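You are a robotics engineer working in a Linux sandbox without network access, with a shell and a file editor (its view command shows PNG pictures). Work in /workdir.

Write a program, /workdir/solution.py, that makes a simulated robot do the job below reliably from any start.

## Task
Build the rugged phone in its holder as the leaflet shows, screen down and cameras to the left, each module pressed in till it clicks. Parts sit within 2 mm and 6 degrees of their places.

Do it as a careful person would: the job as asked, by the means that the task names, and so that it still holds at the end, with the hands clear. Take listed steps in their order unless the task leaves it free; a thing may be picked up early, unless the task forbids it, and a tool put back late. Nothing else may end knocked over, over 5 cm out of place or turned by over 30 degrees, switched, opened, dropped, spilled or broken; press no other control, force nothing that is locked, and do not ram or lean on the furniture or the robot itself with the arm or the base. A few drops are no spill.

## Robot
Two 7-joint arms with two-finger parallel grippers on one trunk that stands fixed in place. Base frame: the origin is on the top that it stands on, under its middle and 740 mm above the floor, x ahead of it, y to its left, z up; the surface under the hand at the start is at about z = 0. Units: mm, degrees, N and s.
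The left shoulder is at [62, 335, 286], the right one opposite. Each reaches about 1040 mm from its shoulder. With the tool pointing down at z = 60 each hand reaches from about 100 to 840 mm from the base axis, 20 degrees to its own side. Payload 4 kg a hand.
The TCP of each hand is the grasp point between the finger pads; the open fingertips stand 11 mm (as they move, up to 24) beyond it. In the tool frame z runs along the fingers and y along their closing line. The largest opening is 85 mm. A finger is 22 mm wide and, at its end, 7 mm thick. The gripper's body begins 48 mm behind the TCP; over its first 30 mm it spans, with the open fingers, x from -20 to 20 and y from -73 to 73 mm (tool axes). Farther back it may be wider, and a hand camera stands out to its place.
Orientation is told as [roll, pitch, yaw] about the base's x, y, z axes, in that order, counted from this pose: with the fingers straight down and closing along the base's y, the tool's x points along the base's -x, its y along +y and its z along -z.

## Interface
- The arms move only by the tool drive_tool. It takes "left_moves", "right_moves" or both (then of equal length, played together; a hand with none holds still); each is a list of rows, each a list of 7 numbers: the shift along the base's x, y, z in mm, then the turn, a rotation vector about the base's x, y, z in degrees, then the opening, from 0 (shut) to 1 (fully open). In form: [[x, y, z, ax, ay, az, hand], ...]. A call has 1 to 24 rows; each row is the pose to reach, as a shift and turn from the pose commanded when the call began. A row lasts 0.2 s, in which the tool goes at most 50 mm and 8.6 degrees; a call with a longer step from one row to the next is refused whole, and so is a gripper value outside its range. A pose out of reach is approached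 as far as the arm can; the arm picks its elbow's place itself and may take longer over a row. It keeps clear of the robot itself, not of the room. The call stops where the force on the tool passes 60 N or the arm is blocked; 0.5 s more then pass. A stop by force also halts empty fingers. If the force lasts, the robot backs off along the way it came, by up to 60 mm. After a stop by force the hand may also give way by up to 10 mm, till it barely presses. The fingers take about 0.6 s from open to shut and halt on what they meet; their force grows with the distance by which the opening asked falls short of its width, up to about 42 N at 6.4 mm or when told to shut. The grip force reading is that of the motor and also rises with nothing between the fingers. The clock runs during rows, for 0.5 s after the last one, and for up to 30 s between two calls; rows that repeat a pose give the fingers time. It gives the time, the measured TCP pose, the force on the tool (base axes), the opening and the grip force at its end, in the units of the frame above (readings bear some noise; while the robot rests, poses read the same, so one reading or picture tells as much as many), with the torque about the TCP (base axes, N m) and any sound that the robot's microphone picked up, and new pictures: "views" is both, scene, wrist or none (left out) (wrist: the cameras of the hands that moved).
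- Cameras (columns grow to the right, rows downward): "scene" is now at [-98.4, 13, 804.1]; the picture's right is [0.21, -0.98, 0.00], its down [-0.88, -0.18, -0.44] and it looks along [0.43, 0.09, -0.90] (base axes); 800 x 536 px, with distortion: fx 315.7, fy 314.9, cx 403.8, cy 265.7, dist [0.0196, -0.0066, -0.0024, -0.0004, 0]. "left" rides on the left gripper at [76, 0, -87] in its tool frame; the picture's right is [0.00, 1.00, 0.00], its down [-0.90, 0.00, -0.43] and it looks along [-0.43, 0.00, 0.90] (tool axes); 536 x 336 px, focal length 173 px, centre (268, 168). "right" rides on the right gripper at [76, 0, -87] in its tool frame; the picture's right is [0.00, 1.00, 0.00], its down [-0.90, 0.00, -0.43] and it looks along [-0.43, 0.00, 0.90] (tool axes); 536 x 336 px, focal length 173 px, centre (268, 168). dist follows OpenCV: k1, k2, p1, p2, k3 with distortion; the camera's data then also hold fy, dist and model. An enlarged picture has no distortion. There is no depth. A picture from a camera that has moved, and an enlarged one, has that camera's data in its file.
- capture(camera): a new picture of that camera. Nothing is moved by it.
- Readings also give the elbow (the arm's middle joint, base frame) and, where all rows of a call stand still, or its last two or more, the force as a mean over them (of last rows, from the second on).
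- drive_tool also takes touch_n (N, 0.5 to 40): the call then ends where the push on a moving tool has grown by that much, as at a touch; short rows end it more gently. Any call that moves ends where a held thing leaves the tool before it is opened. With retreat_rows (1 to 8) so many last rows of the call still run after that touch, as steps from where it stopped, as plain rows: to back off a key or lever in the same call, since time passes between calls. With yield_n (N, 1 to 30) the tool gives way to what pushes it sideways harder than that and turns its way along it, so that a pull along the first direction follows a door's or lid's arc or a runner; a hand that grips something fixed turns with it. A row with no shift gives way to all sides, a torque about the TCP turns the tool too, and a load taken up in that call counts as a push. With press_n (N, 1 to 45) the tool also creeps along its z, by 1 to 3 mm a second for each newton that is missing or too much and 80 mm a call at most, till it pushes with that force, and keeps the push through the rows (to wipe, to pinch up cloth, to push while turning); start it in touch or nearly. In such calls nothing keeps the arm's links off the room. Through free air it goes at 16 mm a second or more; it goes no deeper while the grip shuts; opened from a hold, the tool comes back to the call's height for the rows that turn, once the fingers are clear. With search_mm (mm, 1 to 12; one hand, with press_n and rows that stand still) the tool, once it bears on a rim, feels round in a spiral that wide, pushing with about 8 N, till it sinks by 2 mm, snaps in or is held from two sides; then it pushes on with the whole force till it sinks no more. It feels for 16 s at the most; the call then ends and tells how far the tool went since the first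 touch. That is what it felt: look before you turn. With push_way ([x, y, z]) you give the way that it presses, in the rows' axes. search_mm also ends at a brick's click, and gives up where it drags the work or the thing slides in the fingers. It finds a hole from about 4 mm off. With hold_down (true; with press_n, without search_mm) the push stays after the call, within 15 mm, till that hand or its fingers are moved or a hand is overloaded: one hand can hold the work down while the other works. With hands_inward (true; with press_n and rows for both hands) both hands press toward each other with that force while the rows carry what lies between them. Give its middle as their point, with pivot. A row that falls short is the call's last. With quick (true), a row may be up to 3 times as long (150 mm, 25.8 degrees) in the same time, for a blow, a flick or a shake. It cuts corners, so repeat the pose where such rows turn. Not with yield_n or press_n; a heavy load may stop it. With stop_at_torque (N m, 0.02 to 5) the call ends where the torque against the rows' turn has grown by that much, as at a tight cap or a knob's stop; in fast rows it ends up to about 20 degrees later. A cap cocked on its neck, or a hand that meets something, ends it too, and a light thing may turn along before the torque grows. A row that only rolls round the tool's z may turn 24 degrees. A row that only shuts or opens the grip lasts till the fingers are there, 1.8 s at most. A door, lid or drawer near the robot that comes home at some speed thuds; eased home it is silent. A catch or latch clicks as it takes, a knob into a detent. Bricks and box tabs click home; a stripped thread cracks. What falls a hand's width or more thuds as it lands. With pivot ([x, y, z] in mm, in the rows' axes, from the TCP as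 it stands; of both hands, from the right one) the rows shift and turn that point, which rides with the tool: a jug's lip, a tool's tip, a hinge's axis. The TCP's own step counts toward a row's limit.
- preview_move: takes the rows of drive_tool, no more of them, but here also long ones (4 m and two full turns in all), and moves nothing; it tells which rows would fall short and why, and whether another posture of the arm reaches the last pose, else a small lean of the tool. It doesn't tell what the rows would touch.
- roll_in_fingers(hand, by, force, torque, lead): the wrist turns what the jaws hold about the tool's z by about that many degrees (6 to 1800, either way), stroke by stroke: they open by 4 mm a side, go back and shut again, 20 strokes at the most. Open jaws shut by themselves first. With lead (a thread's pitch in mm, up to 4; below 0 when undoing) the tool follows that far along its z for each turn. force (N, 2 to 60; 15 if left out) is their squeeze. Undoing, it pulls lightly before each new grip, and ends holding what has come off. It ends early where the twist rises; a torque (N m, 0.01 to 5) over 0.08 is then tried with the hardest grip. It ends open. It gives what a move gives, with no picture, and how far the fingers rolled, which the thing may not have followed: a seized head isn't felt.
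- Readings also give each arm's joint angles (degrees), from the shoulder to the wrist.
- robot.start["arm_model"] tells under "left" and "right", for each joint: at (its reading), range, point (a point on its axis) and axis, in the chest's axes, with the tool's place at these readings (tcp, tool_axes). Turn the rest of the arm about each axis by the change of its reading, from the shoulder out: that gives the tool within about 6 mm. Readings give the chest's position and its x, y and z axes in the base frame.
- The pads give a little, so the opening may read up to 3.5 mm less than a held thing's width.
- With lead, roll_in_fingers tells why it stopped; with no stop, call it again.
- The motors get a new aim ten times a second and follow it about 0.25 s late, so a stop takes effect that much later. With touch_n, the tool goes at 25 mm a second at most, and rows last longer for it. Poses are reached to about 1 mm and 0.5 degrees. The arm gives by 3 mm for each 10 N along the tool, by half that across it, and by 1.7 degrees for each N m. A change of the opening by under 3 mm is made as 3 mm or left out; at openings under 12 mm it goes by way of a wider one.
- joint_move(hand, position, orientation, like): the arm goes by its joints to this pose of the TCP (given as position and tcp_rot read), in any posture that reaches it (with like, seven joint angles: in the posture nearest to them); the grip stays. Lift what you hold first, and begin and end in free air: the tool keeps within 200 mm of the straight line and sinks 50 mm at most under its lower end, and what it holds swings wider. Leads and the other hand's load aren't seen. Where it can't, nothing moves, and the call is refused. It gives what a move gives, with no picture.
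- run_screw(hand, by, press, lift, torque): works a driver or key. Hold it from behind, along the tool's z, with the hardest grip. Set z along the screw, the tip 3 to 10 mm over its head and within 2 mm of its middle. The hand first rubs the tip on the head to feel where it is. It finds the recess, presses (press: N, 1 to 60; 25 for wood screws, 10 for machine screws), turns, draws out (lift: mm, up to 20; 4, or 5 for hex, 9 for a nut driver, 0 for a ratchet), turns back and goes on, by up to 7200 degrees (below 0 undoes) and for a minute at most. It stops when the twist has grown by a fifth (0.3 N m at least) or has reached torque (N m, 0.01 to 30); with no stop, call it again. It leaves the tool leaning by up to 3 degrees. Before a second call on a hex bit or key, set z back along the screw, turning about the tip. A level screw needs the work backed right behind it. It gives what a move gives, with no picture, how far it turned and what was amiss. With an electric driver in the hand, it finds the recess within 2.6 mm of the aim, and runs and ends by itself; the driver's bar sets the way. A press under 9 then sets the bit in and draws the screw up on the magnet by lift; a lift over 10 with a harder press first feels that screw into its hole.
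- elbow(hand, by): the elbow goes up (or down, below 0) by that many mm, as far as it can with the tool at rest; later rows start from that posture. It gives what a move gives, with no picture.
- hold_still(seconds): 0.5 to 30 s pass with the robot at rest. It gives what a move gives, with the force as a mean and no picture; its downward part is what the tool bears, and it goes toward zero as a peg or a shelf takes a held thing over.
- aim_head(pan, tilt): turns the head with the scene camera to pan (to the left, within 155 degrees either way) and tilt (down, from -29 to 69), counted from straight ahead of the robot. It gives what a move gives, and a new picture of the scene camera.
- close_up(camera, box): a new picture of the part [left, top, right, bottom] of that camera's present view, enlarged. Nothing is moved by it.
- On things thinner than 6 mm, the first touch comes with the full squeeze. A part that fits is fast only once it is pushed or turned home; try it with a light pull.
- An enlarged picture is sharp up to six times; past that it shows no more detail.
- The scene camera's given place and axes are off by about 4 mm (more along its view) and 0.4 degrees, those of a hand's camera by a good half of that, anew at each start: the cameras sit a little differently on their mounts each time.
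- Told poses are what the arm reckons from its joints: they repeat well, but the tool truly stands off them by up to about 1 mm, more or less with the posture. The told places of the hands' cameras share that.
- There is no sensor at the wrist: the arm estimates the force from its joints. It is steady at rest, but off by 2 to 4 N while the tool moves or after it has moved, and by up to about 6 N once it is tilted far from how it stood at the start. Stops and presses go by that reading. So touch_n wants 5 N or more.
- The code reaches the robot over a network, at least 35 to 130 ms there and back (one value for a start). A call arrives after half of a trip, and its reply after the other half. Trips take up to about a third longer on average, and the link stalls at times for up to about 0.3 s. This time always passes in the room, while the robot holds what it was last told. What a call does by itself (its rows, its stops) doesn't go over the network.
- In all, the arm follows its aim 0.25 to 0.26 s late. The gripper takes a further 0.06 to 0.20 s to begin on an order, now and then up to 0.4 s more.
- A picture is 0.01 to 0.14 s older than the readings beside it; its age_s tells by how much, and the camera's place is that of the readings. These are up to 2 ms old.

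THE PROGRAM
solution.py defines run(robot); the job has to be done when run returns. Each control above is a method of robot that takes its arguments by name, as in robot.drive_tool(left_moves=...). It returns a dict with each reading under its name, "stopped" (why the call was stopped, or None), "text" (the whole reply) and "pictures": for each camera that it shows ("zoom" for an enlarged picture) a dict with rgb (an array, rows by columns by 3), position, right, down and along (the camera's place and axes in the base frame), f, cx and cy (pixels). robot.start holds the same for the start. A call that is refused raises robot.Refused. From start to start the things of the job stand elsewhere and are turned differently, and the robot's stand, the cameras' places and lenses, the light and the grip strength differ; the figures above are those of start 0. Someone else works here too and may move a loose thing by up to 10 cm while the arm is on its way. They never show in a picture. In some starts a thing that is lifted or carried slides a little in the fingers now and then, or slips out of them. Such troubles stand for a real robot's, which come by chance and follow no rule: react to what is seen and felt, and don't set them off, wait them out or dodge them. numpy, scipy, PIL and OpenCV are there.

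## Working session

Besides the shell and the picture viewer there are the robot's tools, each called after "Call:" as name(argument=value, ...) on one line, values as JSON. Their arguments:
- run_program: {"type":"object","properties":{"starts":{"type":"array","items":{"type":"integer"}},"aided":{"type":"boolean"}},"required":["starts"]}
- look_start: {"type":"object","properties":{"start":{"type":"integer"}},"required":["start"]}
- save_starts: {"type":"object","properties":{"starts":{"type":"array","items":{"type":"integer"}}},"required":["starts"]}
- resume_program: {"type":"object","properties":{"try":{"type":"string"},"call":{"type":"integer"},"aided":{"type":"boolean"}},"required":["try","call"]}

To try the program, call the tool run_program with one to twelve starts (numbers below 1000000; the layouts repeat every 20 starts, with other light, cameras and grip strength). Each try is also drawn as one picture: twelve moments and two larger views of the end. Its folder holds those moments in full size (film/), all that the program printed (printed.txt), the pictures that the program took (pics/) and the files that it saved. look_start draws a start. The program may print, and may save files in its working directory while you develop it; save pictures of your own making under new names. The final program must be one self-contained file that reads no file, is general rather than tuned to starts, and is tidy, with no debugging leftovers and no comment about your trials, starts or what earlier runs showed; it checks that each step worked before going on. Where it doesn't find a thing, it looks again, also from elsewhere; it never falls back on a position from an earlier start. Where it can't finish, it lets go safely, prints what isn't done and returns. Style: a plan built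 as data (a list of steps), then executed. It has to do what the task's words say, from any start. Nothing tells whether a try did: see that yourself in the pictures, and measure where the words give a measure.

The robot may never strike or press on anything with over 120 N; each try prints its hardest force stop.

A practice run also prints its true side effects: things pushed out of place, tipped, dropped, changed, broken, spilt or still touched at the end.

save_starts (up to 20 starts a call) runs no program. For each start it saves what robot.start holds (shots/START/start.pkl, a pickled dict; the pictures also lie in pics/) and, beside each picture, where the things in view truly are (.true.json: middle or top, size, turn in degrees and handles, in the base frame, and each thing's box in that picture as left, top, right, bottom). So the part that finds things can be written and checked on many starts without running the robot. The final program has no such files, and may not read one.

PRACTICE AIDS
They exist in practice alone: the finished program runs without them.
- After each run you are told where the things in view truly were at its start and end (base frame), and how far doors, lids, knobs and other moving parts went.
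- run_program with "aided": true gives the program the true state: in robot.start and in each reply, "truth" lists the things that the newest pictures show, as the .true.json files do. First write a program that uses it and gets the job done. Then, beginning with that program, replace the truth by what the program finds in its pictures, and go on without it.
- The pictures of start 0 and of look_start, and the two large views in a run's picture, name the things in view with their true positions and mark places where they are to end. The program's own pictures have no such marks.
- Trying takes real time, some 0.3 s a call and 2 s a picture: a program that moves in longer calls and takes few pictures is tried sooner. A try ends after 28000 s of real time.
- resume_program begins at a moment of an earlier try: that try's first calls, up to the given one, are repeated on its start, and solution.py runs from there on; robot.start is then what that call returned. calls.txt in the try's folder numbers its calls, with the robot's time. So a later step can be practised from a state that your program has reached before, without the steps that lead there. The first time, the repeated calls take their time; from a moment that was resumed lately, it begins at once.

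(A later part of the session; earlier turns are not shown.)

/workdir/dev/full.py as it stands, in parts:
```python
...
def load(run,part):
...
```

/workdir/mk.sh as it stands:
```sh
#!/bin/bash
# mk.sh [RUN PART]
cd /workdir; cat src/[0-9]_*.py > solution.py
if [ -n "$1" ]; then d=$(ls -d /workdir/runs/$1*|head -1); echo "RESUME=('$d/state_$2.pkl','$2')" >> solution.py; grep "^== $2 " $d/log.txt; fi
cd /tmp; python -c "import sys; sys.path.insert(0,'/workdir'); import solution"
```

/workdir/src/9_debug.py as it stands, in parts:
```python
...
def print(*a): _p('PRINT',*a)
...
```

```bash
cd /workdir && sed -n 341,700p src/7_job.py; cat src/9_debug.py; cat exp/tumble.py
```

```text
        heights = self.relief(pose.p).under(pose.apply(model.footprint()))
        foot = heights[np.abs(heights - pose.p[2]).argmin()]
        return levelled(pose, (0, 0, model.level), view, foot if abs(foot - pose.p[2]) < 2 else pose.p[2])

    def sight_phone(self, step, grasp):
        """Measures the phone with two looks, in the posture in which the part will be set down."""
        arm, phone = grasp.arm, Model(self.built)
        tool = up(self.seat_of(step), HOVER) @ grasp.usual
        outline = self.phone.apply([(80 * i, 35 * j, z) for i in SIGNS for j in SIGNS for z in (0, 14)])
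        self.bring(arm, self.vantage(arm, tool), FULL_OPENING)
        views = [arm.look(outline)]
        arm.go(arm.within_reach(tool))
        views.append(arm.look(outline))
        pose = self.phone
        if step is PLAN[0]:
            found = search(MODELS["holder"], views[:1], up(pose, -BED_HEIGHT), 12, np.linspace(-4, 4, 9), 1)
            pose = up(found[0][1], BED_HEIGHT)
        pose, _ = fit_level(phone, pose, views[0], 3, (1, 1, 0.6, 0.3, 0.3, 1))
        pose, support = fit_height(phone, pose, views, 2, (1, 1, 1, 0.3, 0.3, 1))
        self.log("phone", step, arm, views, pose, support, model=phone)
        if support < DOUBTFUL:
            raise Trouble("the phone does not look as it should")
        self.phone = levelled(pose, step.seat, views[0], BED_HEIGHT)

    def log(self, *args, **more):
        pass


# ---------------------------------------------------------------- fitting a part

ATTEMPTS = 12
RELEASE_HEIGHT, PROUD = 1.5, 1.0
ON_SEAT, ASKEW, NEAR_SEAT = 1.3, 3.5, 5.0
PRESS_DEPTHS = (3, 6, 9, 12, 15, 18, 21, 24, 27)
PRESS_LIMIT = 47.0


class Fitting:
    """The work on one step of the plan."""

    def __init__(self, table, step):
        self.table, self.step = table, step
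        self.lie, self.guess = step.lies[0], table.places.pop(step.part, None)
        self.last_seen = self.sightings = None
        self.grasp = self.sighted = self.held = None
        self.failed, self.nudges = [], 0

    @property
    def arm(self):
        return self.grasp.arm

    @property
    def model(self):
        return self.lie.model

    @property
    def seat(self):
        return self.table.seat_of(self.step)

    def carry_out(self):
        for _ in range(ATTEMPTS):
            try:
                part = self.find()
                if not self.lie.tumbled:
                    return self.fit(part)
                self.guess = None
                self.turn_over(part)
            except Missing:
                raise
            except Trouble as trouble:
                print(f"{self.step.title}: {trouble}")
                self.free_hand()
        raise Trouble("it could not be fitted")

    def find(self):
        """The pose of the part, wherever it has got to."""
        while True:
            if self.guess is None:
                self.sightings = self.sightings or self.table.sightings(self.step, self.last_seen)
                self.lie, self.guess = next(self.sightings, (None, None))
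                if self.guess is None:
                    raise Missing("it is not to be seen")
            try:
                with self.blaming_the_grasp():
                    return self.locate()
            except Missing as trouble:
                print(f"{self.step.title}: {trouble}")
                self.guess = None

    def fit(self, part):
        if self.model.gap(part, self.seat) > NEAR_SEAT or part.tilt > 15 or self.nudges >= 2:
            self.nudges = 0
            with self.blaming_the_grasp():
                self.pick(part)
                self.place()
            part = self.look_at_seat()
        while self.model.gap(part, self.seat) > ON_SEAT or abs(wrap(part.yaw - self.seat.yaw)) > ASKEW:
            if self.nudges >= 2:
                raise Trouble("it lies beside its seat")
            self.nudge(part)
            part = self.look_at_seat()
        self.press()
        self.table.built += moved(self.model.faces, self.step.seat)

    def turn_over(self, part):
        """Gives a tumbled part a quarter turn on free ground, by laying the hand back with it."""
        arm = self.arm
        with self.blaming_the_grasp():
            self.pick(part)
            laid_back = self.table.laid_back_pose(arm, self.model, part.p)
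            self.carry_over(tool_pose(laid_back.p, yaw_and_lean(laid_back)[0]) @ self.held)
            load = np.vstack([self.model.corners(self.held), finger_soles(arm.opening, arm.opening + 5)])
            release = up(laid_back, RELEASE_HEIGHT - self.table.relief(laid_back.p).clearance(laid_back.apply(load)))
            arm.go(arm.within_reach(up(release, 14)))
            arm.go(arm.within_reach(release), touch_n=12)
        self.table.log("turned", self.step, arm, extra=(arm.pose @ self.held @ self.lie.own, self.grasp.pitch, arm.pose))
        self.let_go(arm.pose @ self.held)
        self.guess = None

    @contextmanager
    def blaming_the_grasp(self):
        """Makes another grasp likelier next time, unless the part was missing or has only slipped."""
        try:
            yield
        except Trouble as trouble:
            if not isinstance(trouble, Missing) and (self.held is None or self.arm.holds(self.grasp.hold.width)):
                self.failed.append(self.grasp)
            raise

    def locate(self):
        """Chooses a grasp, and measures the phone and the part with the hand turned that way."""
        table, step = self.table, self.step
        part, sure_of_top, self.guess = table.like_phone(self.model, self.guess), False, None
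        self.grasp = table.best_grasp(step, self.lie, part, self.failed, self.sighted)
        for _ in range(5):
            way, expected = self.grasp.way, self.lie
            if way != self.sighted and not expected.tumbled:
                table.sight_phone(step, self.grasp)
                self.sighted = way
            self.lie, part, view = table.inspect(step, expected, self.grasp, part)
            if self.lie is not expected:
                part = table.like_phone(self.model, part)
            elif expected.may_face_away and not sure_of_top:
                sure_of_top = True
                top = fit_level(step.model, part @ expected.own, view, 0.9, (1, 1, 1, 3, 3, 3))[1]
                table.log("top", step, self.arm, [view], part @ expected.own, top)
                if top < CLEAR:
                    part, way = part @ Pose.level(0, 0, 0, 180), None
            self.guess, self.last_seen = part, part.p
            self.grasp = table.best_grasp(step, self.lie, part, self.failed, way)
            if self.grasp.way == way:
                return part
        raise Trouble("there is no clear way to take it")

    # ---- from where it lies to its seat

    def pick(self, part):
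        """Grips the part. The fingers close the last bit gently, or they may ride up over a thin one."""
        arm, hold, opening = self.arm, self.grasp.hold, self.grasp.opening
        tool = part @ self.grasp.tool
        room = self.table.relief(part.p).clearance(tool.apply(finger_soles(hold.width, opening)))
        tool = up(tool, max(0, 1.3 - room))
        above = tool.shifted(part.R[:, 2] * (self.model.top + 5))
        arm.go(arm.within_reach(at_height(above, max(above.p[2], arm.aim.p[2]))), opening)
        arm.go(arm.within_reach(above))
        arm.go(tool, touch_n=12)
        arm.settle(tool)
        if np.linalg.norm(arm.pose.p - tool.p) > 2:
            raise Trouble("the hand does not get down to it")
        if opening > hold.width + NEARLY_SHUT + 3:
            arm.set_opening(hold.width + NEARLY_SHUT)
        if room < 1.3:
            arm.rest_on_ground(3.2)
        arm.set_opening(hold.width - SQUEEZE)
        self.table.log("gripped", self.step, arm, extra=(part.inverse() @ arm.pose, hold.closing, self.grasp.pitch, opening))
        if not arm.holds(hold.width):
            raise Trouble("the fingers missed it")
        held = arm.pose.inverse() @ part
        roll = np.degrees(np.arcsin(held.R[1, 2]))
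        self.held, self.sightings = Pose(held.p, turn((-roll, 0, 0)) @ held.R), None

    def carry_over(self, place):
        self.arm.follow(self.table.low_path(self.arm, self.model, self.held, place))

    def look_in_hand(self):
        """Measures the part between the fingers. Returns how far it has moved there."""
        arm, before = self.arm, self.held
        if not arm.holds(self.grasp.hold.width):
            raise Trouble("it slipped out of the fingers")
        view = arm.look(self.model.corners(arm.pose @ before, 10))
        held, support = fit_in_hand(self.model, before, view, self.grasp.pinch)
        self.table.log("in hand", self.step, arm, [view], view.tool @ held, support, before.inverse() @ held)
        if support < DOUBTFUL:
            raise Trouble("it cannot be made out between the fingers")
        self.held = held
        return np.linalg.norm(self.model.corners(held) - self.model.corners(before), axis=1).mean()

    def over(self, place, height):
        """The tool's pose for holding the part over a place."""
        return self.arm.within_reach(up(place, height) @ self.held.inverse())

    def lowest_over(self, place):
        """The lowest pose over a place at which the fingers can open."""
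        width = self.grasp.hold.width
        soles = self.over(place, 0).apply(finger_soles(width, width + 5))
        return self.over(place, max(RELEASE_HEIGHT, 0.4 - self.table.relief(place.p).clearance(soles)))

    def place(self):
        """Takes the part over its seat, sees how it sits in the fingers, and lets go just above the seat."""
        arm = self.arm
        self.carry_over(self.seat)
        self.look_in_hand()
        for _ in range(4):
            release = self.lowest_over(self.seat)
            arm.go(at_height(release, max(arm.aim.p[2], release.p[2] + 5)), stride=10)
            arm.go(up(release, 5), stride=8)
            arm.go(release, stride=2.5)
            arm.settle(release)
            self.table.log("down", self.step, arm, extra=(release.inverse() @ arm.pose, release.p[2] - self.over(self.seat, 0).p[2]))
            if self.look_in_hand() < 0.7:
                break
            arm.go(up(arm.aim, 6))
        self.let_go(self.seat)

    def let_go(self, place):
        self.arm.set_opening(self.grasp.hold.width + 5)
        self.held, self.guess, self.last_seen = None, place, place.p
        self.arm.go(self.arm.within_reach(up(self.arm.aim, HOVER - 2)), stride=8)

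    def set_down(self, place):
        """Brings the held part down on a place, and tells whether that worked."""
        try:
            if np.linalg.norm(((self.arm.pose @ self.held).p - place.p)[:2]) > CARRY_STRIDE:
                self.carry_over(place)
            self.arm.go(self.lowest_over(place), touch_n=10)
            return True
        except Trouble as trouble:
            print(f"{self.step.title}: {trouble}")
            return False

    def free_hand(self):
        """After a trouble, sets down what is still held and lifts the hand clear."""
        if self.grasp is None:
            return
        arm = self.arm
        if self.held is not None:
            part = arm.pose @ self.held
            below = np.r_[part.p[:2], self.table.relief(part.p).under(part.apply(self.model.footprint())).max()]
            for spot in (self.table.free_spots(arm, self.model, part.p)[0][0], below):
                if arm.holds(self.grasp.hold.width) and self.set_down(Pose.level(*spot, part.yaw)):
                    break
            if arm.holds(self.grasp.hold.width):
                return self.let_go(arm.pose @ self.held)
        if self.held is not None:
            self.held, self.guess, self.last_seen = None, None, (arm.pose @ self.held).p
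        if arm.opening_aim > 0:
            arm.set_opening(max(arm.opening, self.grasp.hold.width + 3.5))
        arm.go(arm.within_reach(at_height(arm.aim, max(arm.aim.p[2], 85))), stride=10)

    # ---- on the seat

    def look_at_seat(self):
        """The pose of the part on its seat, or on the rim round it."""
        model, middle = self.model, (0, 0, self.model.level)
        view = self.arm.look(model.corners(self.seat, 6))
        resting = up(self.seat, PROUD if self.step.clicks else 0)
        pose, support = fit_level(model, resting, view, 4.5, (1, 1, 0.4, 2, 2, 3))
        pose = slid_to_height(pose, middle, view, resting.p[2] + model.level)
        self.table.log("seated", self.step, self.arm, [view], pose, support, self.seat.inverse() @ pose)
        if merit_of(model, pose, [view], support) < DOUBTFUL or model.gap(pose, self.seat) > NEAR_SEAT:
            raise Trouble("it has not landed on its seat")
        return pose

    def touching(self, part):
        """The tool with its shut fingertips on the point that is pressed."""
        poses = [Pose.level(*part.p, part.yaw) @ self.step.touch.tool(flip) for flip in (0, 180)]
        return self.arm.within_reach(min(poses, key=lambda pose: self.table.awkwardness(self.arm, pose)
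                                         - 10 * pose.R[:, 0] @ self.arm.aim.R[:, 0]))

    def nudge(self, part):
        """Drags the part from the rim onto its seat with a light touch."""
        arm, start = self.arm, self.touching(part)
        end = at_height(self.seat, part.p[2]) @ Pose.level(*part.p, part.yaw).inverse() @ start
        self.nudges += 1
        arm.go(arm.within_reach(up(start, 12)), 0)
        arm.go(up(start, -2.5), stride=4)
        arm.go(up(end, -2.5), stride=0.8)
        arm.go(arm.within_reach(up(end, 12)), stride=5)
        arm.go(arm.within_reach(up(end, HOVER)), 30)

    def press(self):
        """Presses the part with the shut fingertips, harder and harder, till it clicks."""
        arm, touch = self.arm, self.touching(self.seat)
        arm.go(arm.within_reach(up(touch, 12)), 0)
        arm.go(up(touch, 3))
        rest, last = arm.push, not self.step.clicks
        for depth in PRESS_DEPTHS[0 if self.step.clicks else 1:]:
            arm.drive([up(touch, -depth)] * 2)
            self.table.log("press", self.step, arm, extra=(touch.inverse() @ arm.pose, arm.push - rest))
            if last or arm.push - rest > PRESS_LIMIT:
                break
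            last = arm.clicked
        arm.go(arm.within_reach(up(touch, 12)), stride=5)
        if self.step.clicks and not arm.clicked:
            self.nudges += 1
            raise Trouble("it did not click")


def run(robot):
    arms, to_do = [Arm(robot, side) for side in ("left", "right")], list(PLAN)
    table = Table(arms)
    try:
        for arm in arms:
            arm.park()
            arm.calibrate()
        table.find_holder()
        table.survey(PLAN)
        while to_do:
            for arm in arms:
                arm.clicked = False
            Fitting(table, to_do[0]).carry_out()
            to_do.pop(0)
    except Trouble as trouble:
        print(f"Stopped at the {to_do[0].title}: {trouble}. Not fitted:", ", ".join(step.title for step in to_do))
    for arm in arms:
        arm.park()


# ---- DEBUG
from dataclasses import astuple as _astuple
import pickle, time as _time, traceback as _tb
np.set_printoptions(precision=2, suppress=True, linewidth=200)
_F=open('log.txt','w'); _T0=_time.time(); _PRESS=[]; _CALLS=[0]
def _p(*a):
    if _PRESS: _F.write('\n'); _PRESS.clear()
    _F.write(' '.join(map(str,a))+'\n'); _F.flush()
_print=print
def print(*a): _p('PRINT',*a)
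def _pack(v): return dict(png=cv2.imencode('.png',v.rgb)[1],f=v.f,cx=v.centre[0],cy=v.centre[1],p=v.camera.p,R=v.camera.R,blinds=[(b.p,b.R,h) for b,h in v.blinds])
def _s(x):
    if isinstance(x,Pose):
        r=turn_vector(x.R); return '[%.2f %.2f %.2f | %.1f %.1f %.1f]'%(*x.p,*r) if np.linalg.norm(r)<90 else '[%.2f %.2f %.2f | t%.1f]'%(*x.p,180-x.tilt)
    if isinstance(x,tuple): return ' '.join(map(_s,x))
    if isinstance(x,float): return '%.2f'%x
    return str(x)
def _log(self,tag,step,arm,views=(),pose=None,support=None,extra=None,model=None):
    r=arm.reading
    if tag=='press':
        _F.write(('%s press [%.1f %.1f] '%(step.part,*extra[0].p[:2]) if _PRESS[-1:]!=[step.part] else '')+'%.1f:%.0f%s '%(extra[0].p[2],extra[1],r.get('heard') or '')); _PRESS.append(step.part); return
    _p(f"{r['time_s']:.0f}",step.part,tag,arm.side[0],
       '' if pose is None else '(%.1f %.1f %.2f y%.1f t%.1f) s=%.2f'%(*pose.p,pose.yaw,pose.tilt,support),'' if extra is None else _s(extra),
       '' if views else 'w%.1f g%.0f F%s'%(arm.opening,r[arm.side+'_finger_force'],np.round(r[arm.side+'_wrist_force']).astype(int)))
    if views:
        with open('views.pkl','ab') as f:
            pickle.dump(dict(t=r['time_s'],tag=tag,part=step.part,side=arm.side,views=[_pack(v) for v in views],p=pose.p,R=pose.R,support=support,tool=(views[-1].tool.p,views[-1].tool.R),opening=arm.opening,faces=[_astuple(x) for x in (model or step.model).faces],edges=(model or step.model).edges),f)
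Table.log=_log
_survey=Table.survey
def _survey2(self,*a):
    _survey(self,*a)
    _p('survey',round(_time.time()-_T0),'phone',_s(self.phone),len(self.mats),len(self.places),{n:(*np.round(p.p[:2]).astype(int).tolist(),round(p.yaw)) for n,p in self.places.items()})
Table.survey=_survey2
_hits=Table.hits
def _hits2(self,models,areas,foot,**k):
    if not models: return []
    out=_hits(self,models,areas,foot,**k); K=list(models); lost=isinstance(K[0],Lie)
    if areas is not _LAST[0]:
        with open('scans.pkl','ab') as f: pickle.dump(dict(t=self.arms[0].reading['time_s'],foot=foot,areas=[([_pack(v) for v in V],c,r) for V,c,r in areas]),f)
        _LAST[0]=areas; _LAST[1]+=1
    if lost: _p('HITS',_LAST[1]-1,[(K.index(n),*np.round(p.p).astype(int).tolist(),round(p.yaw),round(p.tilt),round(c,2)) for c,n,p in out[:4]])
    return out
_LAST=[None,0]
Table.hits=_hits2
_P=lambda x:(x.p,x.R)
_init=Fitting.__init__
def _init2(self,table,step):
    pickle.dump(dict(call=_CALLS[0],phone=_P(table.phone),places={n:_P(x) for n,x in table.places.items()},stands={n:_P(x) for n,x in table.stands.items()},
        mats=[(_P(p),_astuple(f)) for p,f in table.mats],start={k:v for k,v in table.arms[0].robot.start.items()},
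        arms=[dict(aim=_P(a.aim),mount=_P(a.mount),opening_aim=a.opening_aim,told={k:_P(v) for k,v in a.told_mounts.items()},parked=a.parked,reading={k:v for k,v in a.reading.items() if k!='pictures'}) for a in table.arms]),open(f'state_{step.part}.pkl','wb'))
    _p('==',step.part,'call',_CALLS[0],'real',round(_time.time()-_T0))
    _init(self,table,step)
Fitting.__init__=_init2
RESUME=None; VERBOSE=(); ONLY=None
_run=run
def run(robot):
    state=None
    if RESUME:
        state=pickle.load(open(RESUME[0],'rb')); _CALLS[0]=state['call']
        k=[s.part for s in PLAN].index(RESUME[1]); done=[s.part for s in PLAN[:k]]
        def restore(self,*a):
            Arm.park=_park; Table.survey=_survey2; self.built=moved(FACES["holder"],(0,0,-BED_HEIGHT))
            self.phone=Pose(*state['phone']); self.places={n:Pose(*x) for n,x in state['places'].items()}; self.stands={n:Pose(*x) for n,x in state['stands'].items()}
            self.mats=[(Pose(*p),Face(*f)) for p,f in state['mats']]
            for a,d in zip(self.arms,state['arms']):
                a.aim=Pose(*d['aim']); a.mount=Pose(*d['mount']); a.opening_aim=d['opening_aim']; a.told_mounts={k:Pose(*v) for k,v in d['told'].items()}; a.parked=PARKING_RADIUS if d['parked'] else None; a.reading=d['reading']
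            for s in PLAN[:k]: self.built+=moved(s.model.faces,s.seat)
        Table.survey=restore; _park=Arm.park; Table.find_holder=Arm.park=Arm.calibrate=lambda self:None
        _co=Fitting.carry_out
        Fitting.__init__=lambda self,table,step: setattr(self,'step',step) if step.part in done else _init2(self,table,step)
        Fitting.carry_out=lambda self: None if self.step.part in done else _co(self)
    class Spy:
        start=state['start'] if state else robot.start
        def __getattr__(self,k):
            v=getattr(robot,k)
            if k=='Refused' or not callable(v): return v
            def call(**a):
                _CALLS[0]+=1
                try: r=v(**a)
                except robot.Refused as e:
                    _p('REFUSED',k,str(e)[:200]); raise
                names=[f.name for f in _tb.extract_stack()]
                if k=='preview_move': return r
                if k=='drive_tool' and set(VERBOSE)&set(names):
                    h='left' if 'left_moves' in a else 'right'; _p('   V',_CALLS[0],names[-4:-2],np.round(a[h+'_moves'][-1],2)[[0,1,2,6]],np.array(r[h+'_position']),'w',r[h+'_opening'],'g',r[h+'_finger_force'],'F',r[h+'_wrist_force'])
                if r.get('stopped') or 'reach' in r['text'] or 'short' in r['text']: _p('STOPPED',r.get('time_s'),k,names[-6:-1],str(r['stopped'])[:70] if r['stopped'] else r['text'].split('\n')[-1][:200],[np.round(r[h+'_position']) for h in('left','right') if r[h+'_position'][2]<300])
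                if r.get('heard') and (r['heard']!='snap' or 'press' not in names): _p('HEARD',r['heard'],'call',_CALLS[0],names[-5:-1])
                return r
            return call
    if ONLY:
        _i3=Fitting.__init__; names=[s.part for s in PLAN]
        def _i4(self,table,step):
            if names.index(step.part)>names.index(ONLY): raise Trouble('enough')
            _i3(self,table,step)
        Fitting.__init__=_i4
    _run(Spy()); _p('END real',round(_time.time()-_T0))

# ---- experiment: make parts tumble; go on with the next part after a failure
_rng=[None]; _todo={}; TUMBLE_P=0.6; SEED=0
TUMBLE=('antenna','earpiece','motor','speaker','card','shield','small','medium','large','ribbon','link','coil','grip','reader','window')
_i5=Fitting.__init__
def _i6(self,table,step):
    _i5(self,table,step); st=table.arms[0].robot.start
    if _rng[0] is None: _rng[0]=np.random.default_rng(int(abs(st['left_position'][0]*1000+st['right_position'][1]*77))+SEED)
    _todo[step.part]=step.part in TUMBLE and _rng[0].random()<TUMBLE_P
    if _todo[step.part]: self.lie=replace(self.lie,pitch=-24)
Fitting.__init__=_i6
_carry=Fitting.carry_over
def _carry2(self,place):
    arm,rng=self.arm,_rng[0]
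    if not _todo.get(self.step.part): return _carry(self,place)
    _todo[self.step.part]=False
    poses=self.table.low_path(arm,self.model,self.held,place)
    k=int(rng.integers(2,len(poses))); aim=arm.opening_aim
    arm.follow(poses[:k+1])
    tips=arm.aim.apply((0,0,20)); yaw=yaw_and_lean(arm.aim)[0]
    g=self.table.relief(tips).under(tips+grid(np.arange(-70,71,3),2)).max()
    arm.go(arm.within_reach(up(arm.aim,25)))
    T=tool_pose((*tips[:2],max(g+8,tips[2]+3)),yaw,(0,rng.uniform(55,66)))@Pose((11,0,-20))
    arm.go(arm.within_reach(T))
    _p('DROP',self.step.part,k,len(poses),_s(arm.pose@self.held),'phone uv',np.round(self.table.phone.inverse().apply((arm.pose@self.held).p)))
    arm.set_opening(aim+7); arm.drive([up(arm.aim,15)]*3); arm.set_opening(aim)
    raise Trouble('dropped on purpose')
Fitting.carry_over=_carry2
_co2=Fitting.carry_out
def _co3(self):
    try: _co2(self)
    except Trouble as t:
        _p('PRINT Stopped at',self.step.part+':',t)
        if self.step.part not in TUMBLE: raise
Fitting.carry_out=_co3
```

```bash
cd /workdir && ./mk.sh && W=220 python dev/ev.py 031_start11 motor | head -60
```

```text
## 031_start11 20 steps END real 3076
motor call 208 real 363
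341 motor phone r (373.6 -19.5 20.33 y-90.0 t0.2) s=0.96  
348 motor first r (216.1 248.7 13.00 y-90.0 t0.0) s=0.97  
349 motor second r (215.8 248.6 14.48 y-90.0 t0.4) s=0.98 0 
359 motor gripped r  [0.14 -0.19 24.60 | t0.1] u 0 19 w8.9 g32 F[ 1 -1  1]
STOPPED 361.2 drive_tool [place, _carry2, carry_over, follow, drive] stopped in row 10 (right hand): the held thing left the tool; the comm [array([189., 188.,  34.])]
PRINT coin motor: the right arm did not finish a move: stopped in row 10 (right hand): the held thing left the tool; the commanded pose is now the measured one
381 motor phone r (373.4 -19.5 20.53 y-90.0 t0.2) s=0.96  
387 motor first r (176.6 178.5 26.00 y-100.0 t0.0) s=0.17  
PRINT coin motor: it is not where it was seen
HITS 4 [(0, 199, 212, 2, 8, 0, 0.75), (1, 199, 212, 2, -16, 0, 0.58), (2, 205, 214, 26, 30, 0, 0.41), (2, 196, 211, 26, 98, 0, 0.31)]
410 motor first r (199.3 212.3 2.00 y-95.1 t0.0) s=0.95  
411 motor second r (198.4 212.9 -0.06 y-95.1 t1.7) s=0.98 0 
421 motor gripped r  [0.11 -15.53 26.50 | t7.9] u 8 19 w7.6 g0 F[ 0 -1  1]
PRINT coin motor: the fingers missed it
428 motor first r (198.6 212.8 -0.00 y-95.1 t0.0) s=0.95  
429 motor second r (198.6 212.8 -0.05 y-95.1 t1.2) s=0.91 0 
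442 motor phone r (373.4 -19.5 20.74 y-90.0 t0.3) s=0.91  
448 motor first r (199.1 212.7 -0.00 y-100.1 t0.0) s=0.88  
449 motor second r (199.0 212.9 1.35 y-100.1 t1.1) s=0.90 0 
466 motor gripped r  [15.63 0.29 26.70 | t8.0] v 8 12.50 w6.8 g0 F[ 1 -1  2]
PRINT coin motor: the fingers missed it
481 motor phone r (373.4 -19.6 20.64 y-89.8 t0.3) s=0.93  
487 motor first r (199.4 212.6 -0.00 y-100.1 t0.0) s=0.93  
488 motor second r (199.4 212.7 0.46 y-100.1 t1.2) s=0.97 0 
501 motor gripped r  [0.08 -0.04 29.40 | t0.1] u 0 19 w7.6 g0 F[ 1 -2  2]
PRINT coin motor: the fingers missed it
519 motor phone r (373.5 -19.5 20.68 y-90.0 t0.3) s=0.95  
525 motor first r (198.8 213.1 -0.00 y-90.1 t0.0) s=0.94  
526 motor second r (199.6 212.7 1.53 y-82.2 t1.6) s=0.84 0 
545 motor gripped r  [0.17 -15.17 25.60 | t7.9] u 8 19 w7.3 g0 F[ 1 -1  1]
PRINT coin motor: the fingers missed it
560 motor phone r (373.1 -19.5 20.70 y-89.8 t0.3) s=0.93  
566 motor first r (200.7 212.7 -0.00 y-100.2 t0.0) s=0.87  
567 motor second r (200.8 213.0 0.59 y-100.2 t0.3) s=0.87 0 
578 motor gripped r  [0.51 0.52 29.20 | t0.0] v 0 19 w7.3 g0 F[1 0 1]
PRINT coin motor: the fingers missed it
593 motor phone r (373.5 -19.7 20.46 y-89.9 t0.2) s=0.91  
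599 motor first r (200.7 213.1 -0.00 y-100.2 t0.0) s=0.92  
601 motor second r (200.5 213.2 1.49 y-100.2 t0.4) s=0.97 0 
618 motor gripped r  [0.46 -0.10 29.30 | t0.0] u 0 19 w7.6 g0 F[ 1 -1  1]
PRINT coin motor: the fingers missed it
630 motor phone r (373.4 -19.4 20.74 y-89.9 t0.3) s=0.92  
636 motor first r (200.7 213.0 -0.00 y-95.2 t0.0) s=0.85  
637 motor second r (200.8 213.1 0.70 y-95.2 t0.3) s=0.90 0 
654 motor gripped r  [-0.35 0.20 29.30 | t0.2] v 0 19 w6.8 g0 F[ 1 -1  0]
PRINT coin motor: the fingers missed it
666 motor phone r (373.4 -19.4 21.04 y-90.0 t0.4) s=0.94  
672 motor first r (200.3 213.6 -0.00 y-90.2 t0.0) s=0.93  
674 motor second r (200.6 213.3 0.99 y-90.2 t0.5) s=0.98 0 
690 motor gripped r  [-0.51 -15.40 26.90 | t8.0] u 8 19 w6.8 g0 F[1 0 0]
PRINT coin motor: the fingers missed it
696 motor first r (200.2 213.2 -0.00 y-90.2 t0.0) s=0.93  
698 motor second r (200.5 213.3 0.65 y-90.2 t1.0) s=0.98 0 
708 motor gripped r  [0.18 -15.37 26.40 | t8.0] u 8 19 w7.6 g0 F[1 0 1]
PRINT coin motor: the fingers missed it
726 motor phone l (373.0 -19.7 20.45 y-90.1 t0.1) s=0.90  
732 motor first l (200.3 213.7 -0.00 y-90.2 t0.0) s=0.93  
733 motor second l (200.4 213.4 0.44 y-90.2 t1.0) s=0.97 0 
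```

```bash
cd /workdir && W=220 python dev/ev.py 031_start6 reader | head -50; cat dev/ev.py
```

```text
## 031_start6 20 steps END real 3234
reader call 1519 real 2795
2752 reader phone l (373.0 -20.7 20.99 y-90.2 t0.6) s=0.91  
2759 reader first l (309.4 171.1 13.00 y-95.3 t0.0) s=0.97  
2761 reader second l (309.4 171.2 13.04 y-95.3 t0.8) s=0.98 0 
STOPPED 2768.5 drive_tool [carry_out, fit, pick, set_opening, drive] stopped in row 4 (left hand): the held thing left the tool; the comman [array([309., 166.,  39.])]
PRINT fingerprint reader: the left arm did not finish a move: stopped in row 4 (left hand): the held thing left the tool; the commanded pose is now the measured one
2784 reader phone r (373.2 -20.3 20.46 y-90.1 t0.3) s=0.88  
2789 reader first r (310.4 174.8 13.00 y-100.3 t0.0) s=0.92  
2791 reader second r (310.1 174.8 12.98 y-100.3 t0.6) s=0.95 0 
STOPPED 2803.1 drive_tool [carry_out, fit, pick, set_opening, drive] stopped in row 4 (right hand): the held thing left the tool; the comma [array([311., 180.,  39.])]
PRINT fingerprint reader: the right arm did not finish a move: stopped in row 4 (right hand): the held thing left the tool; the commanded pose is now the measured one
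2818 reader phone l (373.5 -20.4 20.87 y-90.2 t0.4) s=0.86  
2825 reader first l (326.9 175.6 26.00 y-90.3 t0.0) s=0.24  
PRINT fingerprint reader: it is not where it was seen
HITS 20 [(1, 327, 180, 13, 0, 0, 0.92), (1, 242, 122, 2, -7, 0, 0.49), (2, 303, 147, 2, 115, 0, 0.48), (2, 300, 146, 2, 115, 0, 0.47)]
2851 reader first l (327.1 179.8 2.00 y-90.0 t0.0) s=0.41  
2853 reader second l (327.0 179.0 5.10 y-90.0 t1.1) s=0.78 1 
2864 reader first l (327.0 178.6 5.00 y-100.0 t0.0) s=0.55  
2865 reader second l (327.1 178.8 5.22 y-99.9 t1.0) s=0.85 1 
2876 reader first l (327.6 180.1 2.00 y-99.9 t0.0) s=0.61  
2878 reader second l (327.0 178.8 5.17 y-95.9 t0.8) s=0.74 1 
2898 reader gripped l  [4.08 0.38 26.60 | t29.9] v -30 22.00 w11.8 g19 F[-2  0  1]
DROP reader 7 10 [355.89 145.46 42.44 | t87.8] phone uv [-166.  -18.   22.]
PRINT fingerprint reader: dropped on purpose
HITS 21 [(0, 357, 155, 2, -7, 0, 0.86), (1, 358, 155, 2, 0, 0, 0.67), (2, 378, 88, 13, 91, 0, 0.58), (2, 402, 83, 2, 91, 0, 0.58)]
2945 reader phone l (373.1 -20.3 21.11 y-90.2 t0.4) s=0.90  
2951 reader first l (357.5 155.5 2.00 y-100.7 t0.0) s=0.93  
2952 reader second l (357.3 155.1 -0.05 y-100.7 t0.4) s=0.95 0 
2969 reader gripped l  [15.37 0.21 25.80 | t7.8] v 8 18 w10.3 g0 F[-2  0 -1]
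PRINT fingerprint reader: the fingers missed it
2975 reader first l (357.3 155.1 0.00 y-99.7 t0.0) s=0.91  
2976 reader second l (357.5 155.1 0.07 y-99.7 t0.4) s=0.95 0 
2993 reader phone r (373.2 -20.2 20.69 y-90.1 t0.3) s=0.93  
2999 reader first r (357.5 155.1 -0.00 y-109.7 t0.0) s=0.91  
3000 reader second r (357.6 155.4 0.26 y-109.7 t0.5) s=0.95 0 
3013 reader phone l (373.4 -20.3 21.05 y-90.1 t0.6) s=0.84  
3020 reader first l (357.5 155.3 0.00 y-119.7 t0.0) s=0.96  
3021 reader second l (357.7 155.1 0.82 y-119.7 t0.3) s=0.98 0 
3032 reader gripped l  [-0.20 15.10 26.00 | t8.1] u -8 22 w10.6 g0 F[-2 -1  0]
PRINT fingerprint reader: the fingers missed it
3044 reader phone l (373.2 -20.3 20.90 y-90.2 t0.4) s=0.94  
3050 reader first l (357.6 155.4 0.00 y-99.7 t0.0) s=0.95  
3052 reader second l (357.7 155.3 0.27 y-99.7 t1.2) s=0.89 0 
3067 reader gripped l  [15.62 -0.15 25.90 | t8.1] v -8 22 w9.9 g0 F[-2  0 -1]
PRINT fingerprint reader: the fingers missed it
3084 reader phone r (373.3 -20.0 21.12 y-90.1 t0.1) s=0.89  
3089 reader first r (357.8 155.4 -0.00 y-90.7 t0.0) s=0.92  
3091 reader second r (357.8 155.5 0.11 y-90.7 t0.4) s=0.93 0 
3101 reader gripped r  [12.11 0.32 24.30 | t0.0] v 0 18 w10.3 g0 F[ 0 -1  4]
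"""ev.py RUNPREFIX [part]: compact story of each step that had a trouble"""
import sys,glob,re
want=sys.argv[2:] 
for d in sorted(glob.glob(f'/workdir/runs/{sys.argv[1]}*')):
    T=open(d+'/log.txt').read(); blocks=T.split('\n== ')[1:]
    print('##',d.split('/')[-1],len(blocks),'steps',T.strip().split('\n')[-1][:40])
    for b in blocks:
        L=b.split('\n'); part=L[0].split()[0]
        if want:
            if part in want: print('\n'.join(l.split(' Not fitted')[0].replace("'",'')[:170] for l in L if not l.startswith('survey')))
            continue
        if not any(l.startswith(('PRINT','STOPPED','REFUSED','HEARD')) for l in L): continue
        out=[]
        for l in L[1:]:
            w=l.split()
            if not w: continue
            if w[0]=='DROP': out.append('DROP'+l[l.index('uv')+2:].replace('.','').replace('  ',' '))
            elif w[0]=='PRINT':
                m=l.split(': ',1)[1].split(' Not fitted')[0]
                if 'purpose' not in m: out.append('SLIP' if 'left the tool' in m else ('STOP:' if 'Stopped' in l else '!')+m[-28:])
            elif w[0]=='survey': out.append('survey')
            elif w[0] in('HEARD','REFUSED'): out.append(' '.join(w[:2]))
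            elif w[0]=='HITS': out.append('H')
            elif len(w)>2 and w[2]=='second': out.append('L%s z%.0f %s %s'%(w[10],float(w[6]),w[8][:-3],w[9][2:]))
            elif len(w)>2 and w[2]=='top': out.append('top'+w[9][3:])
            elif len(w)>2 and w[2] in('turned','gripped'): out.append(w[2][:4])
            elif len(w)>1 and w[1]=='press': out.append('snap' if 'snap' in l else 'press')
        k=next((i for i,o in enumerate(out) if o[0] in 'D!S'),0)
        s=' '.join(out[k:])
        for a,b in (('!lies there is something else','?'),('!re is part of something else','?p'),('!it is not where it was seen','?n'),('grip turn','TURN'),('grip snap','OK'),(' H ',' '),(' H ',' ')): s=s.replace(a,b)
        s=re.sub(r' t[0-2] ',' ',s).replace(' 0.',' .')
        W=int(__import__('os').environ.get('W',230))
        print('  ',part,':',s if len(s)<W+40 else s[:W]+' ... '+s[-30:])
```

```bash
cd /workdir/dev && sed -n 1,60p show.py; N=4 python show.py 031_start11 380 motor:second:1,0,4 ; ls ../runs/031_start11 ../runs/031_start11/film | head -40
```

```text
from lib import *
run=sys.argv[1]; ims=[];names=[]
R=records(run); S=int(sys.argv[2])
for spec in sys.argv[3:]:
    part,tag,*opt=spec.split(':')
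    for r in R:
        if part in(r['part'],'*') and r['tag'].startswith(tag):
            m=Model([Face(*f) for f in r['faces']],360,r.get('edges')); pose=Pose(r['p'],r['R'])
            for v in map(unpack2,r['views'][-1:] if 'l' in opt else r['views']):
                try: P=pose.apply(visible_edges(m,pose,v)[0])
                except Trouble: P=pose.apply(m.edges[0])
                im=overlay(v,P if 'n' not in opt else P[:0],2)
                if 'f' not in opt: im=crop(v,im,m.corners(pose),2,22)
                k=S/max(im.shape[:2]); ims.append(cv2.resize(im,None,fx=k,fy=k,interpolation=cv2.INTER_AREA if k<1 else cv2.INTER_CUBIC)); names.append(f"{r['part']} {r['tag']} {r['support']:.2f}")
ims,names=ims[:int(__import__('os').environ.get('N',12))],names
mont(ims,min(len(ims),max(1,1500//S)),'../pics/a.png',names)
../runs/031_start11:
calls.txt
film
film.png
log.txt
pics
printed.txt
scans.pkl
solution.py
state_antenna.pkl
state_board.pkl
state_card.pkl
state_cell.pkl
state_charge.pkl
state_coil.pkl
state_cover.pkl
state_earpiece.pkl
state_frame.pkl
state_grip.pkl
state_large.pkl
state_link.pkl
state_medium.pkl
state_motor.pkl
state_reader.pkl
state_ribbon.pkl
state_shield.pkl
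state_small.pkl
state_speaker.pkl
state_window.pkl
views.pkl

../runs/031_start11/film:
00_0s.png
01_79s.png
02_169s.png
03_289s.png
04_451s.png
05_690s.png
06_1052s.png
07_1294s.png
```

View /workdir/pics/a.png

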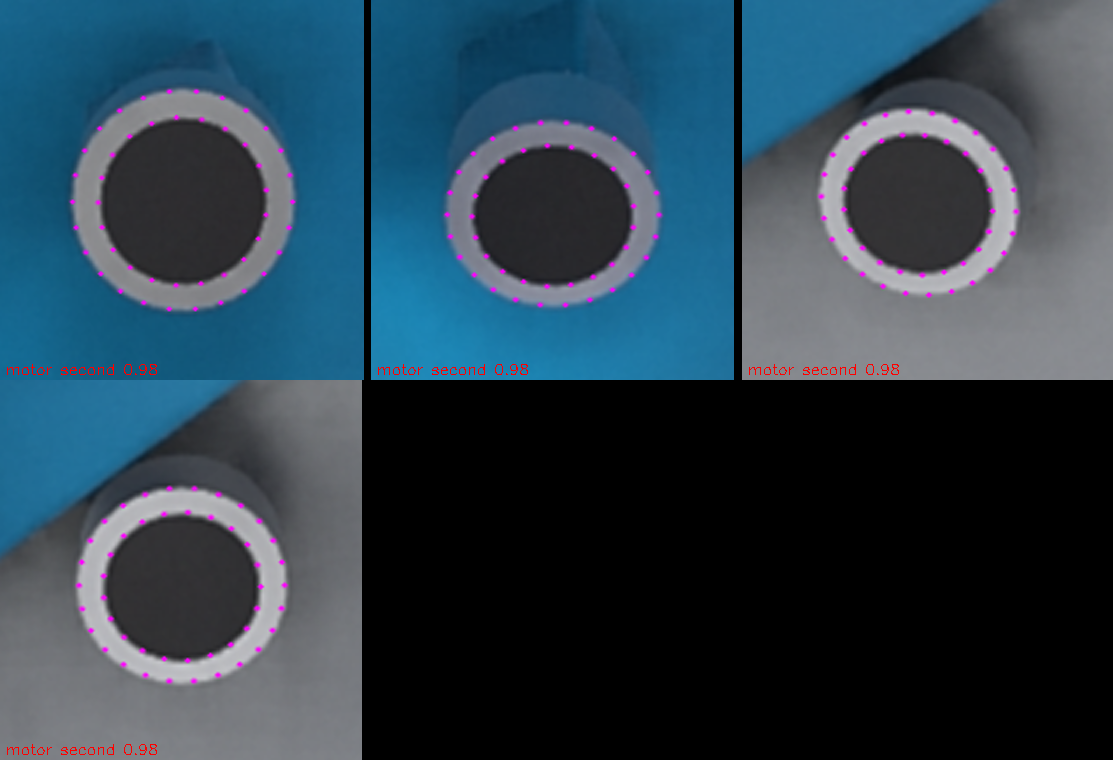

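```bash
cd /workdir/dev && cat lib.py full.py scanshow.py | head -120; python - <<'E'
import pickle,numpy as np
s=pickle.load(open('/workdir/runs/031_start11/state_motor.pkl','rb'))
for (p,R),f in s['mats']: print(p,np.degrees(np.arctan2(R[1,0],R[0,0])),f[:5])
s=pickle.load(open('/workdir/runs/031_start6/state_reader.pkl','rb'))
for (p,R),f in s['mats']: print(p,np.degrees(np.arctan2(R[1,0],R[0,0])),f[:5])
E
```

```text
import glob,pickle,sys
for _f in sorted(glob.glob('/workdir/src/[0-4]_*.py')): exec(compile(open(_f).read(),_f,'exec'))
from vis import save,mont
np.set_printoptions(precision=2, suppress=True, linewidth=170)
def toldcam(p): return Pose(p['position'],np.c_[p['right'],p['down'],p['along']])
def toolof(p): return Pose(p['tcp'],p['R'])
def overlay(v,P,scale=1,col=(255,0,255)):
    im=cv2.resize(v.rgb,None,fx=scale,fy=scale,interpolation=cv2.INTER_CUBIC)
    for q in v.project(P)*scale:
        if abs(q).max()<5000: cv2.circle(im,(int((q[0]-.5)*16),int((q[1]-.5)*16)),14,col,-1,cv2.LINE_AA,4)
    return im
def mounts(S):
    M={}
    for h in('left','right'):
        F=S['fingers_'+h]; told=toolof(F[0]).inverse()@toldcam(F[0])
        V=[View(p,told) for p in F]
        M[h],sup=calibrate_mount(V,[p['w'] for p in F])
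        d=told.inverse()@M[h]
        print(h,'told',told.p,'fit',M[h].p,turn_vector(d.R),sup)
    return M
def unpack(d): return View(d,Pose(d['p'],d['R']),None,[(Pose(p,R),h) for p,R,h in d['blinds']])
def unpack2(d): return View(dict(d,rgb=cv2.imdecode(d['png'],1)),Pose(d['p'],d['R']),None,[(Pose(p,R),h) for p,R,h in d['blinds']])
def records(run,name='views.pkl'):
    path=glob.glob(f'/workdir/runs/{run}*/{name}')[0]; out=[]
    with open(path,'rb') as f:
        while True:
            try: out.append(pickle.load(f))
            except EOFError: return out
def crop(v,im,P,scale,m=14):
    q=v.project(P)*scale; lo=np.clip(q.min(0)-m*scale,0,None).astype(int); hi=(q.max(0)+m*scale).astype(int)
    return im[lo[1]:hi[1],lo[0]:hi[0]]
import glob,pickle,sys,time
for _f in sorted(glob.glob('/workdir/src/[0-7]_*.py')): exec(compile(open(_f).read(),_f,'exec'))
from vis import save,mont
np.set_printoptions(precision=2, suppress=True, linewidth=170)
def unpack2(d): return View(dict(d,rgb=cv2.imdecode(d['png'],1)),Pose(d['p'],d['R']),None,[(Pose(p,R),h) for p,R,h in d['blinds']])
def records(run,name='views.pkl'):
    path=glob.glob(f'/workdir/runs/{run}*/{name}')[0]; out=[]
    with open(path,'rb') as f:
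        while True:
            try: out.append(pickle.load(f))
            except EOFError: return out
def load(run,part):
    state=pickle.load(open(glob.glob(f'/workdir/runs/{run}*/state_{part}.pkl')[0],'rb'))
    class R: start=state['start']
    t=Table([Arm(R,h) for h in('left','right')])
    t.phone=Pose(*state['phone']); t.places={n:Pose(*x) for n,x in state['places'].items()}; t.stands={n:Pose(*x) for n,x in state['stands'].items()}
    t.mats=[(Pose(*p),Face(*f)) for p,f in state['mats']]
    k=[s.part for s in PLAN].index(part); t.built=moved(FACES['holder'],(0,0,-BED_HEIGHT))
    for s in PLAN[:k]: t.built+=moved(s.model.faces,s.seat)
    t.places.pop(part,None)
    return t,PLAN[k]
from lib import *
ims=[];names=[]
for spec in sys.argv[1:]:
    run,k,x,y,reach=spec.split(':'); S=records(run,'scans.pkl')[int(k)]; c=np.array([float(x),float(y),10]); best=None
    for V,_,_ in S['areas']:
        for v in map(unpack2,V):
            q=v.project(c); m=np.minimum(q,v.size-q).min()
            if best is None or m>best[0]: best=(m,v,q)
    _,v,q=best; r=float(reach)*v.pixels_per_mm(c)
    M=np.array([[180/r,0,180-q[0]*180/r],[0,180/r,180-q[1]*180/r]])
    ims.append(cv2.warpAffine(v.rgb,M,(360,360),flags=cv2.INTER_CUBIC)); names.append(spec+' %.1f'%v.pixels_per_mm(c))
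mont(ims,min(4,len(ims)),'../pics/a.png',names)
[ 280.54275513 -307.96246338    0.        ] 14.743562698364258 (0, 0, 5.0, np.float64(201.65745544433594), np.float64(217.0797576904297))
[282.54141235 259.04037476   0.        ] 32.969406127929695 (0, 0, 5.0, np.float64(184.2156524658203), np.float64(209.04437255859375))
[ 345.47125244 -299.56866455    0.        ] 3.814074516296388 (0, 0, 5.0, np.float64(202.756591796875), np.float64(218.12246704101562))
[278.23971558 241.97261047   0.        ] 24.443954467773438 (0, 0, 5.0, np.float64(182.01113891601562), np.float64(209.3221435546875))
```

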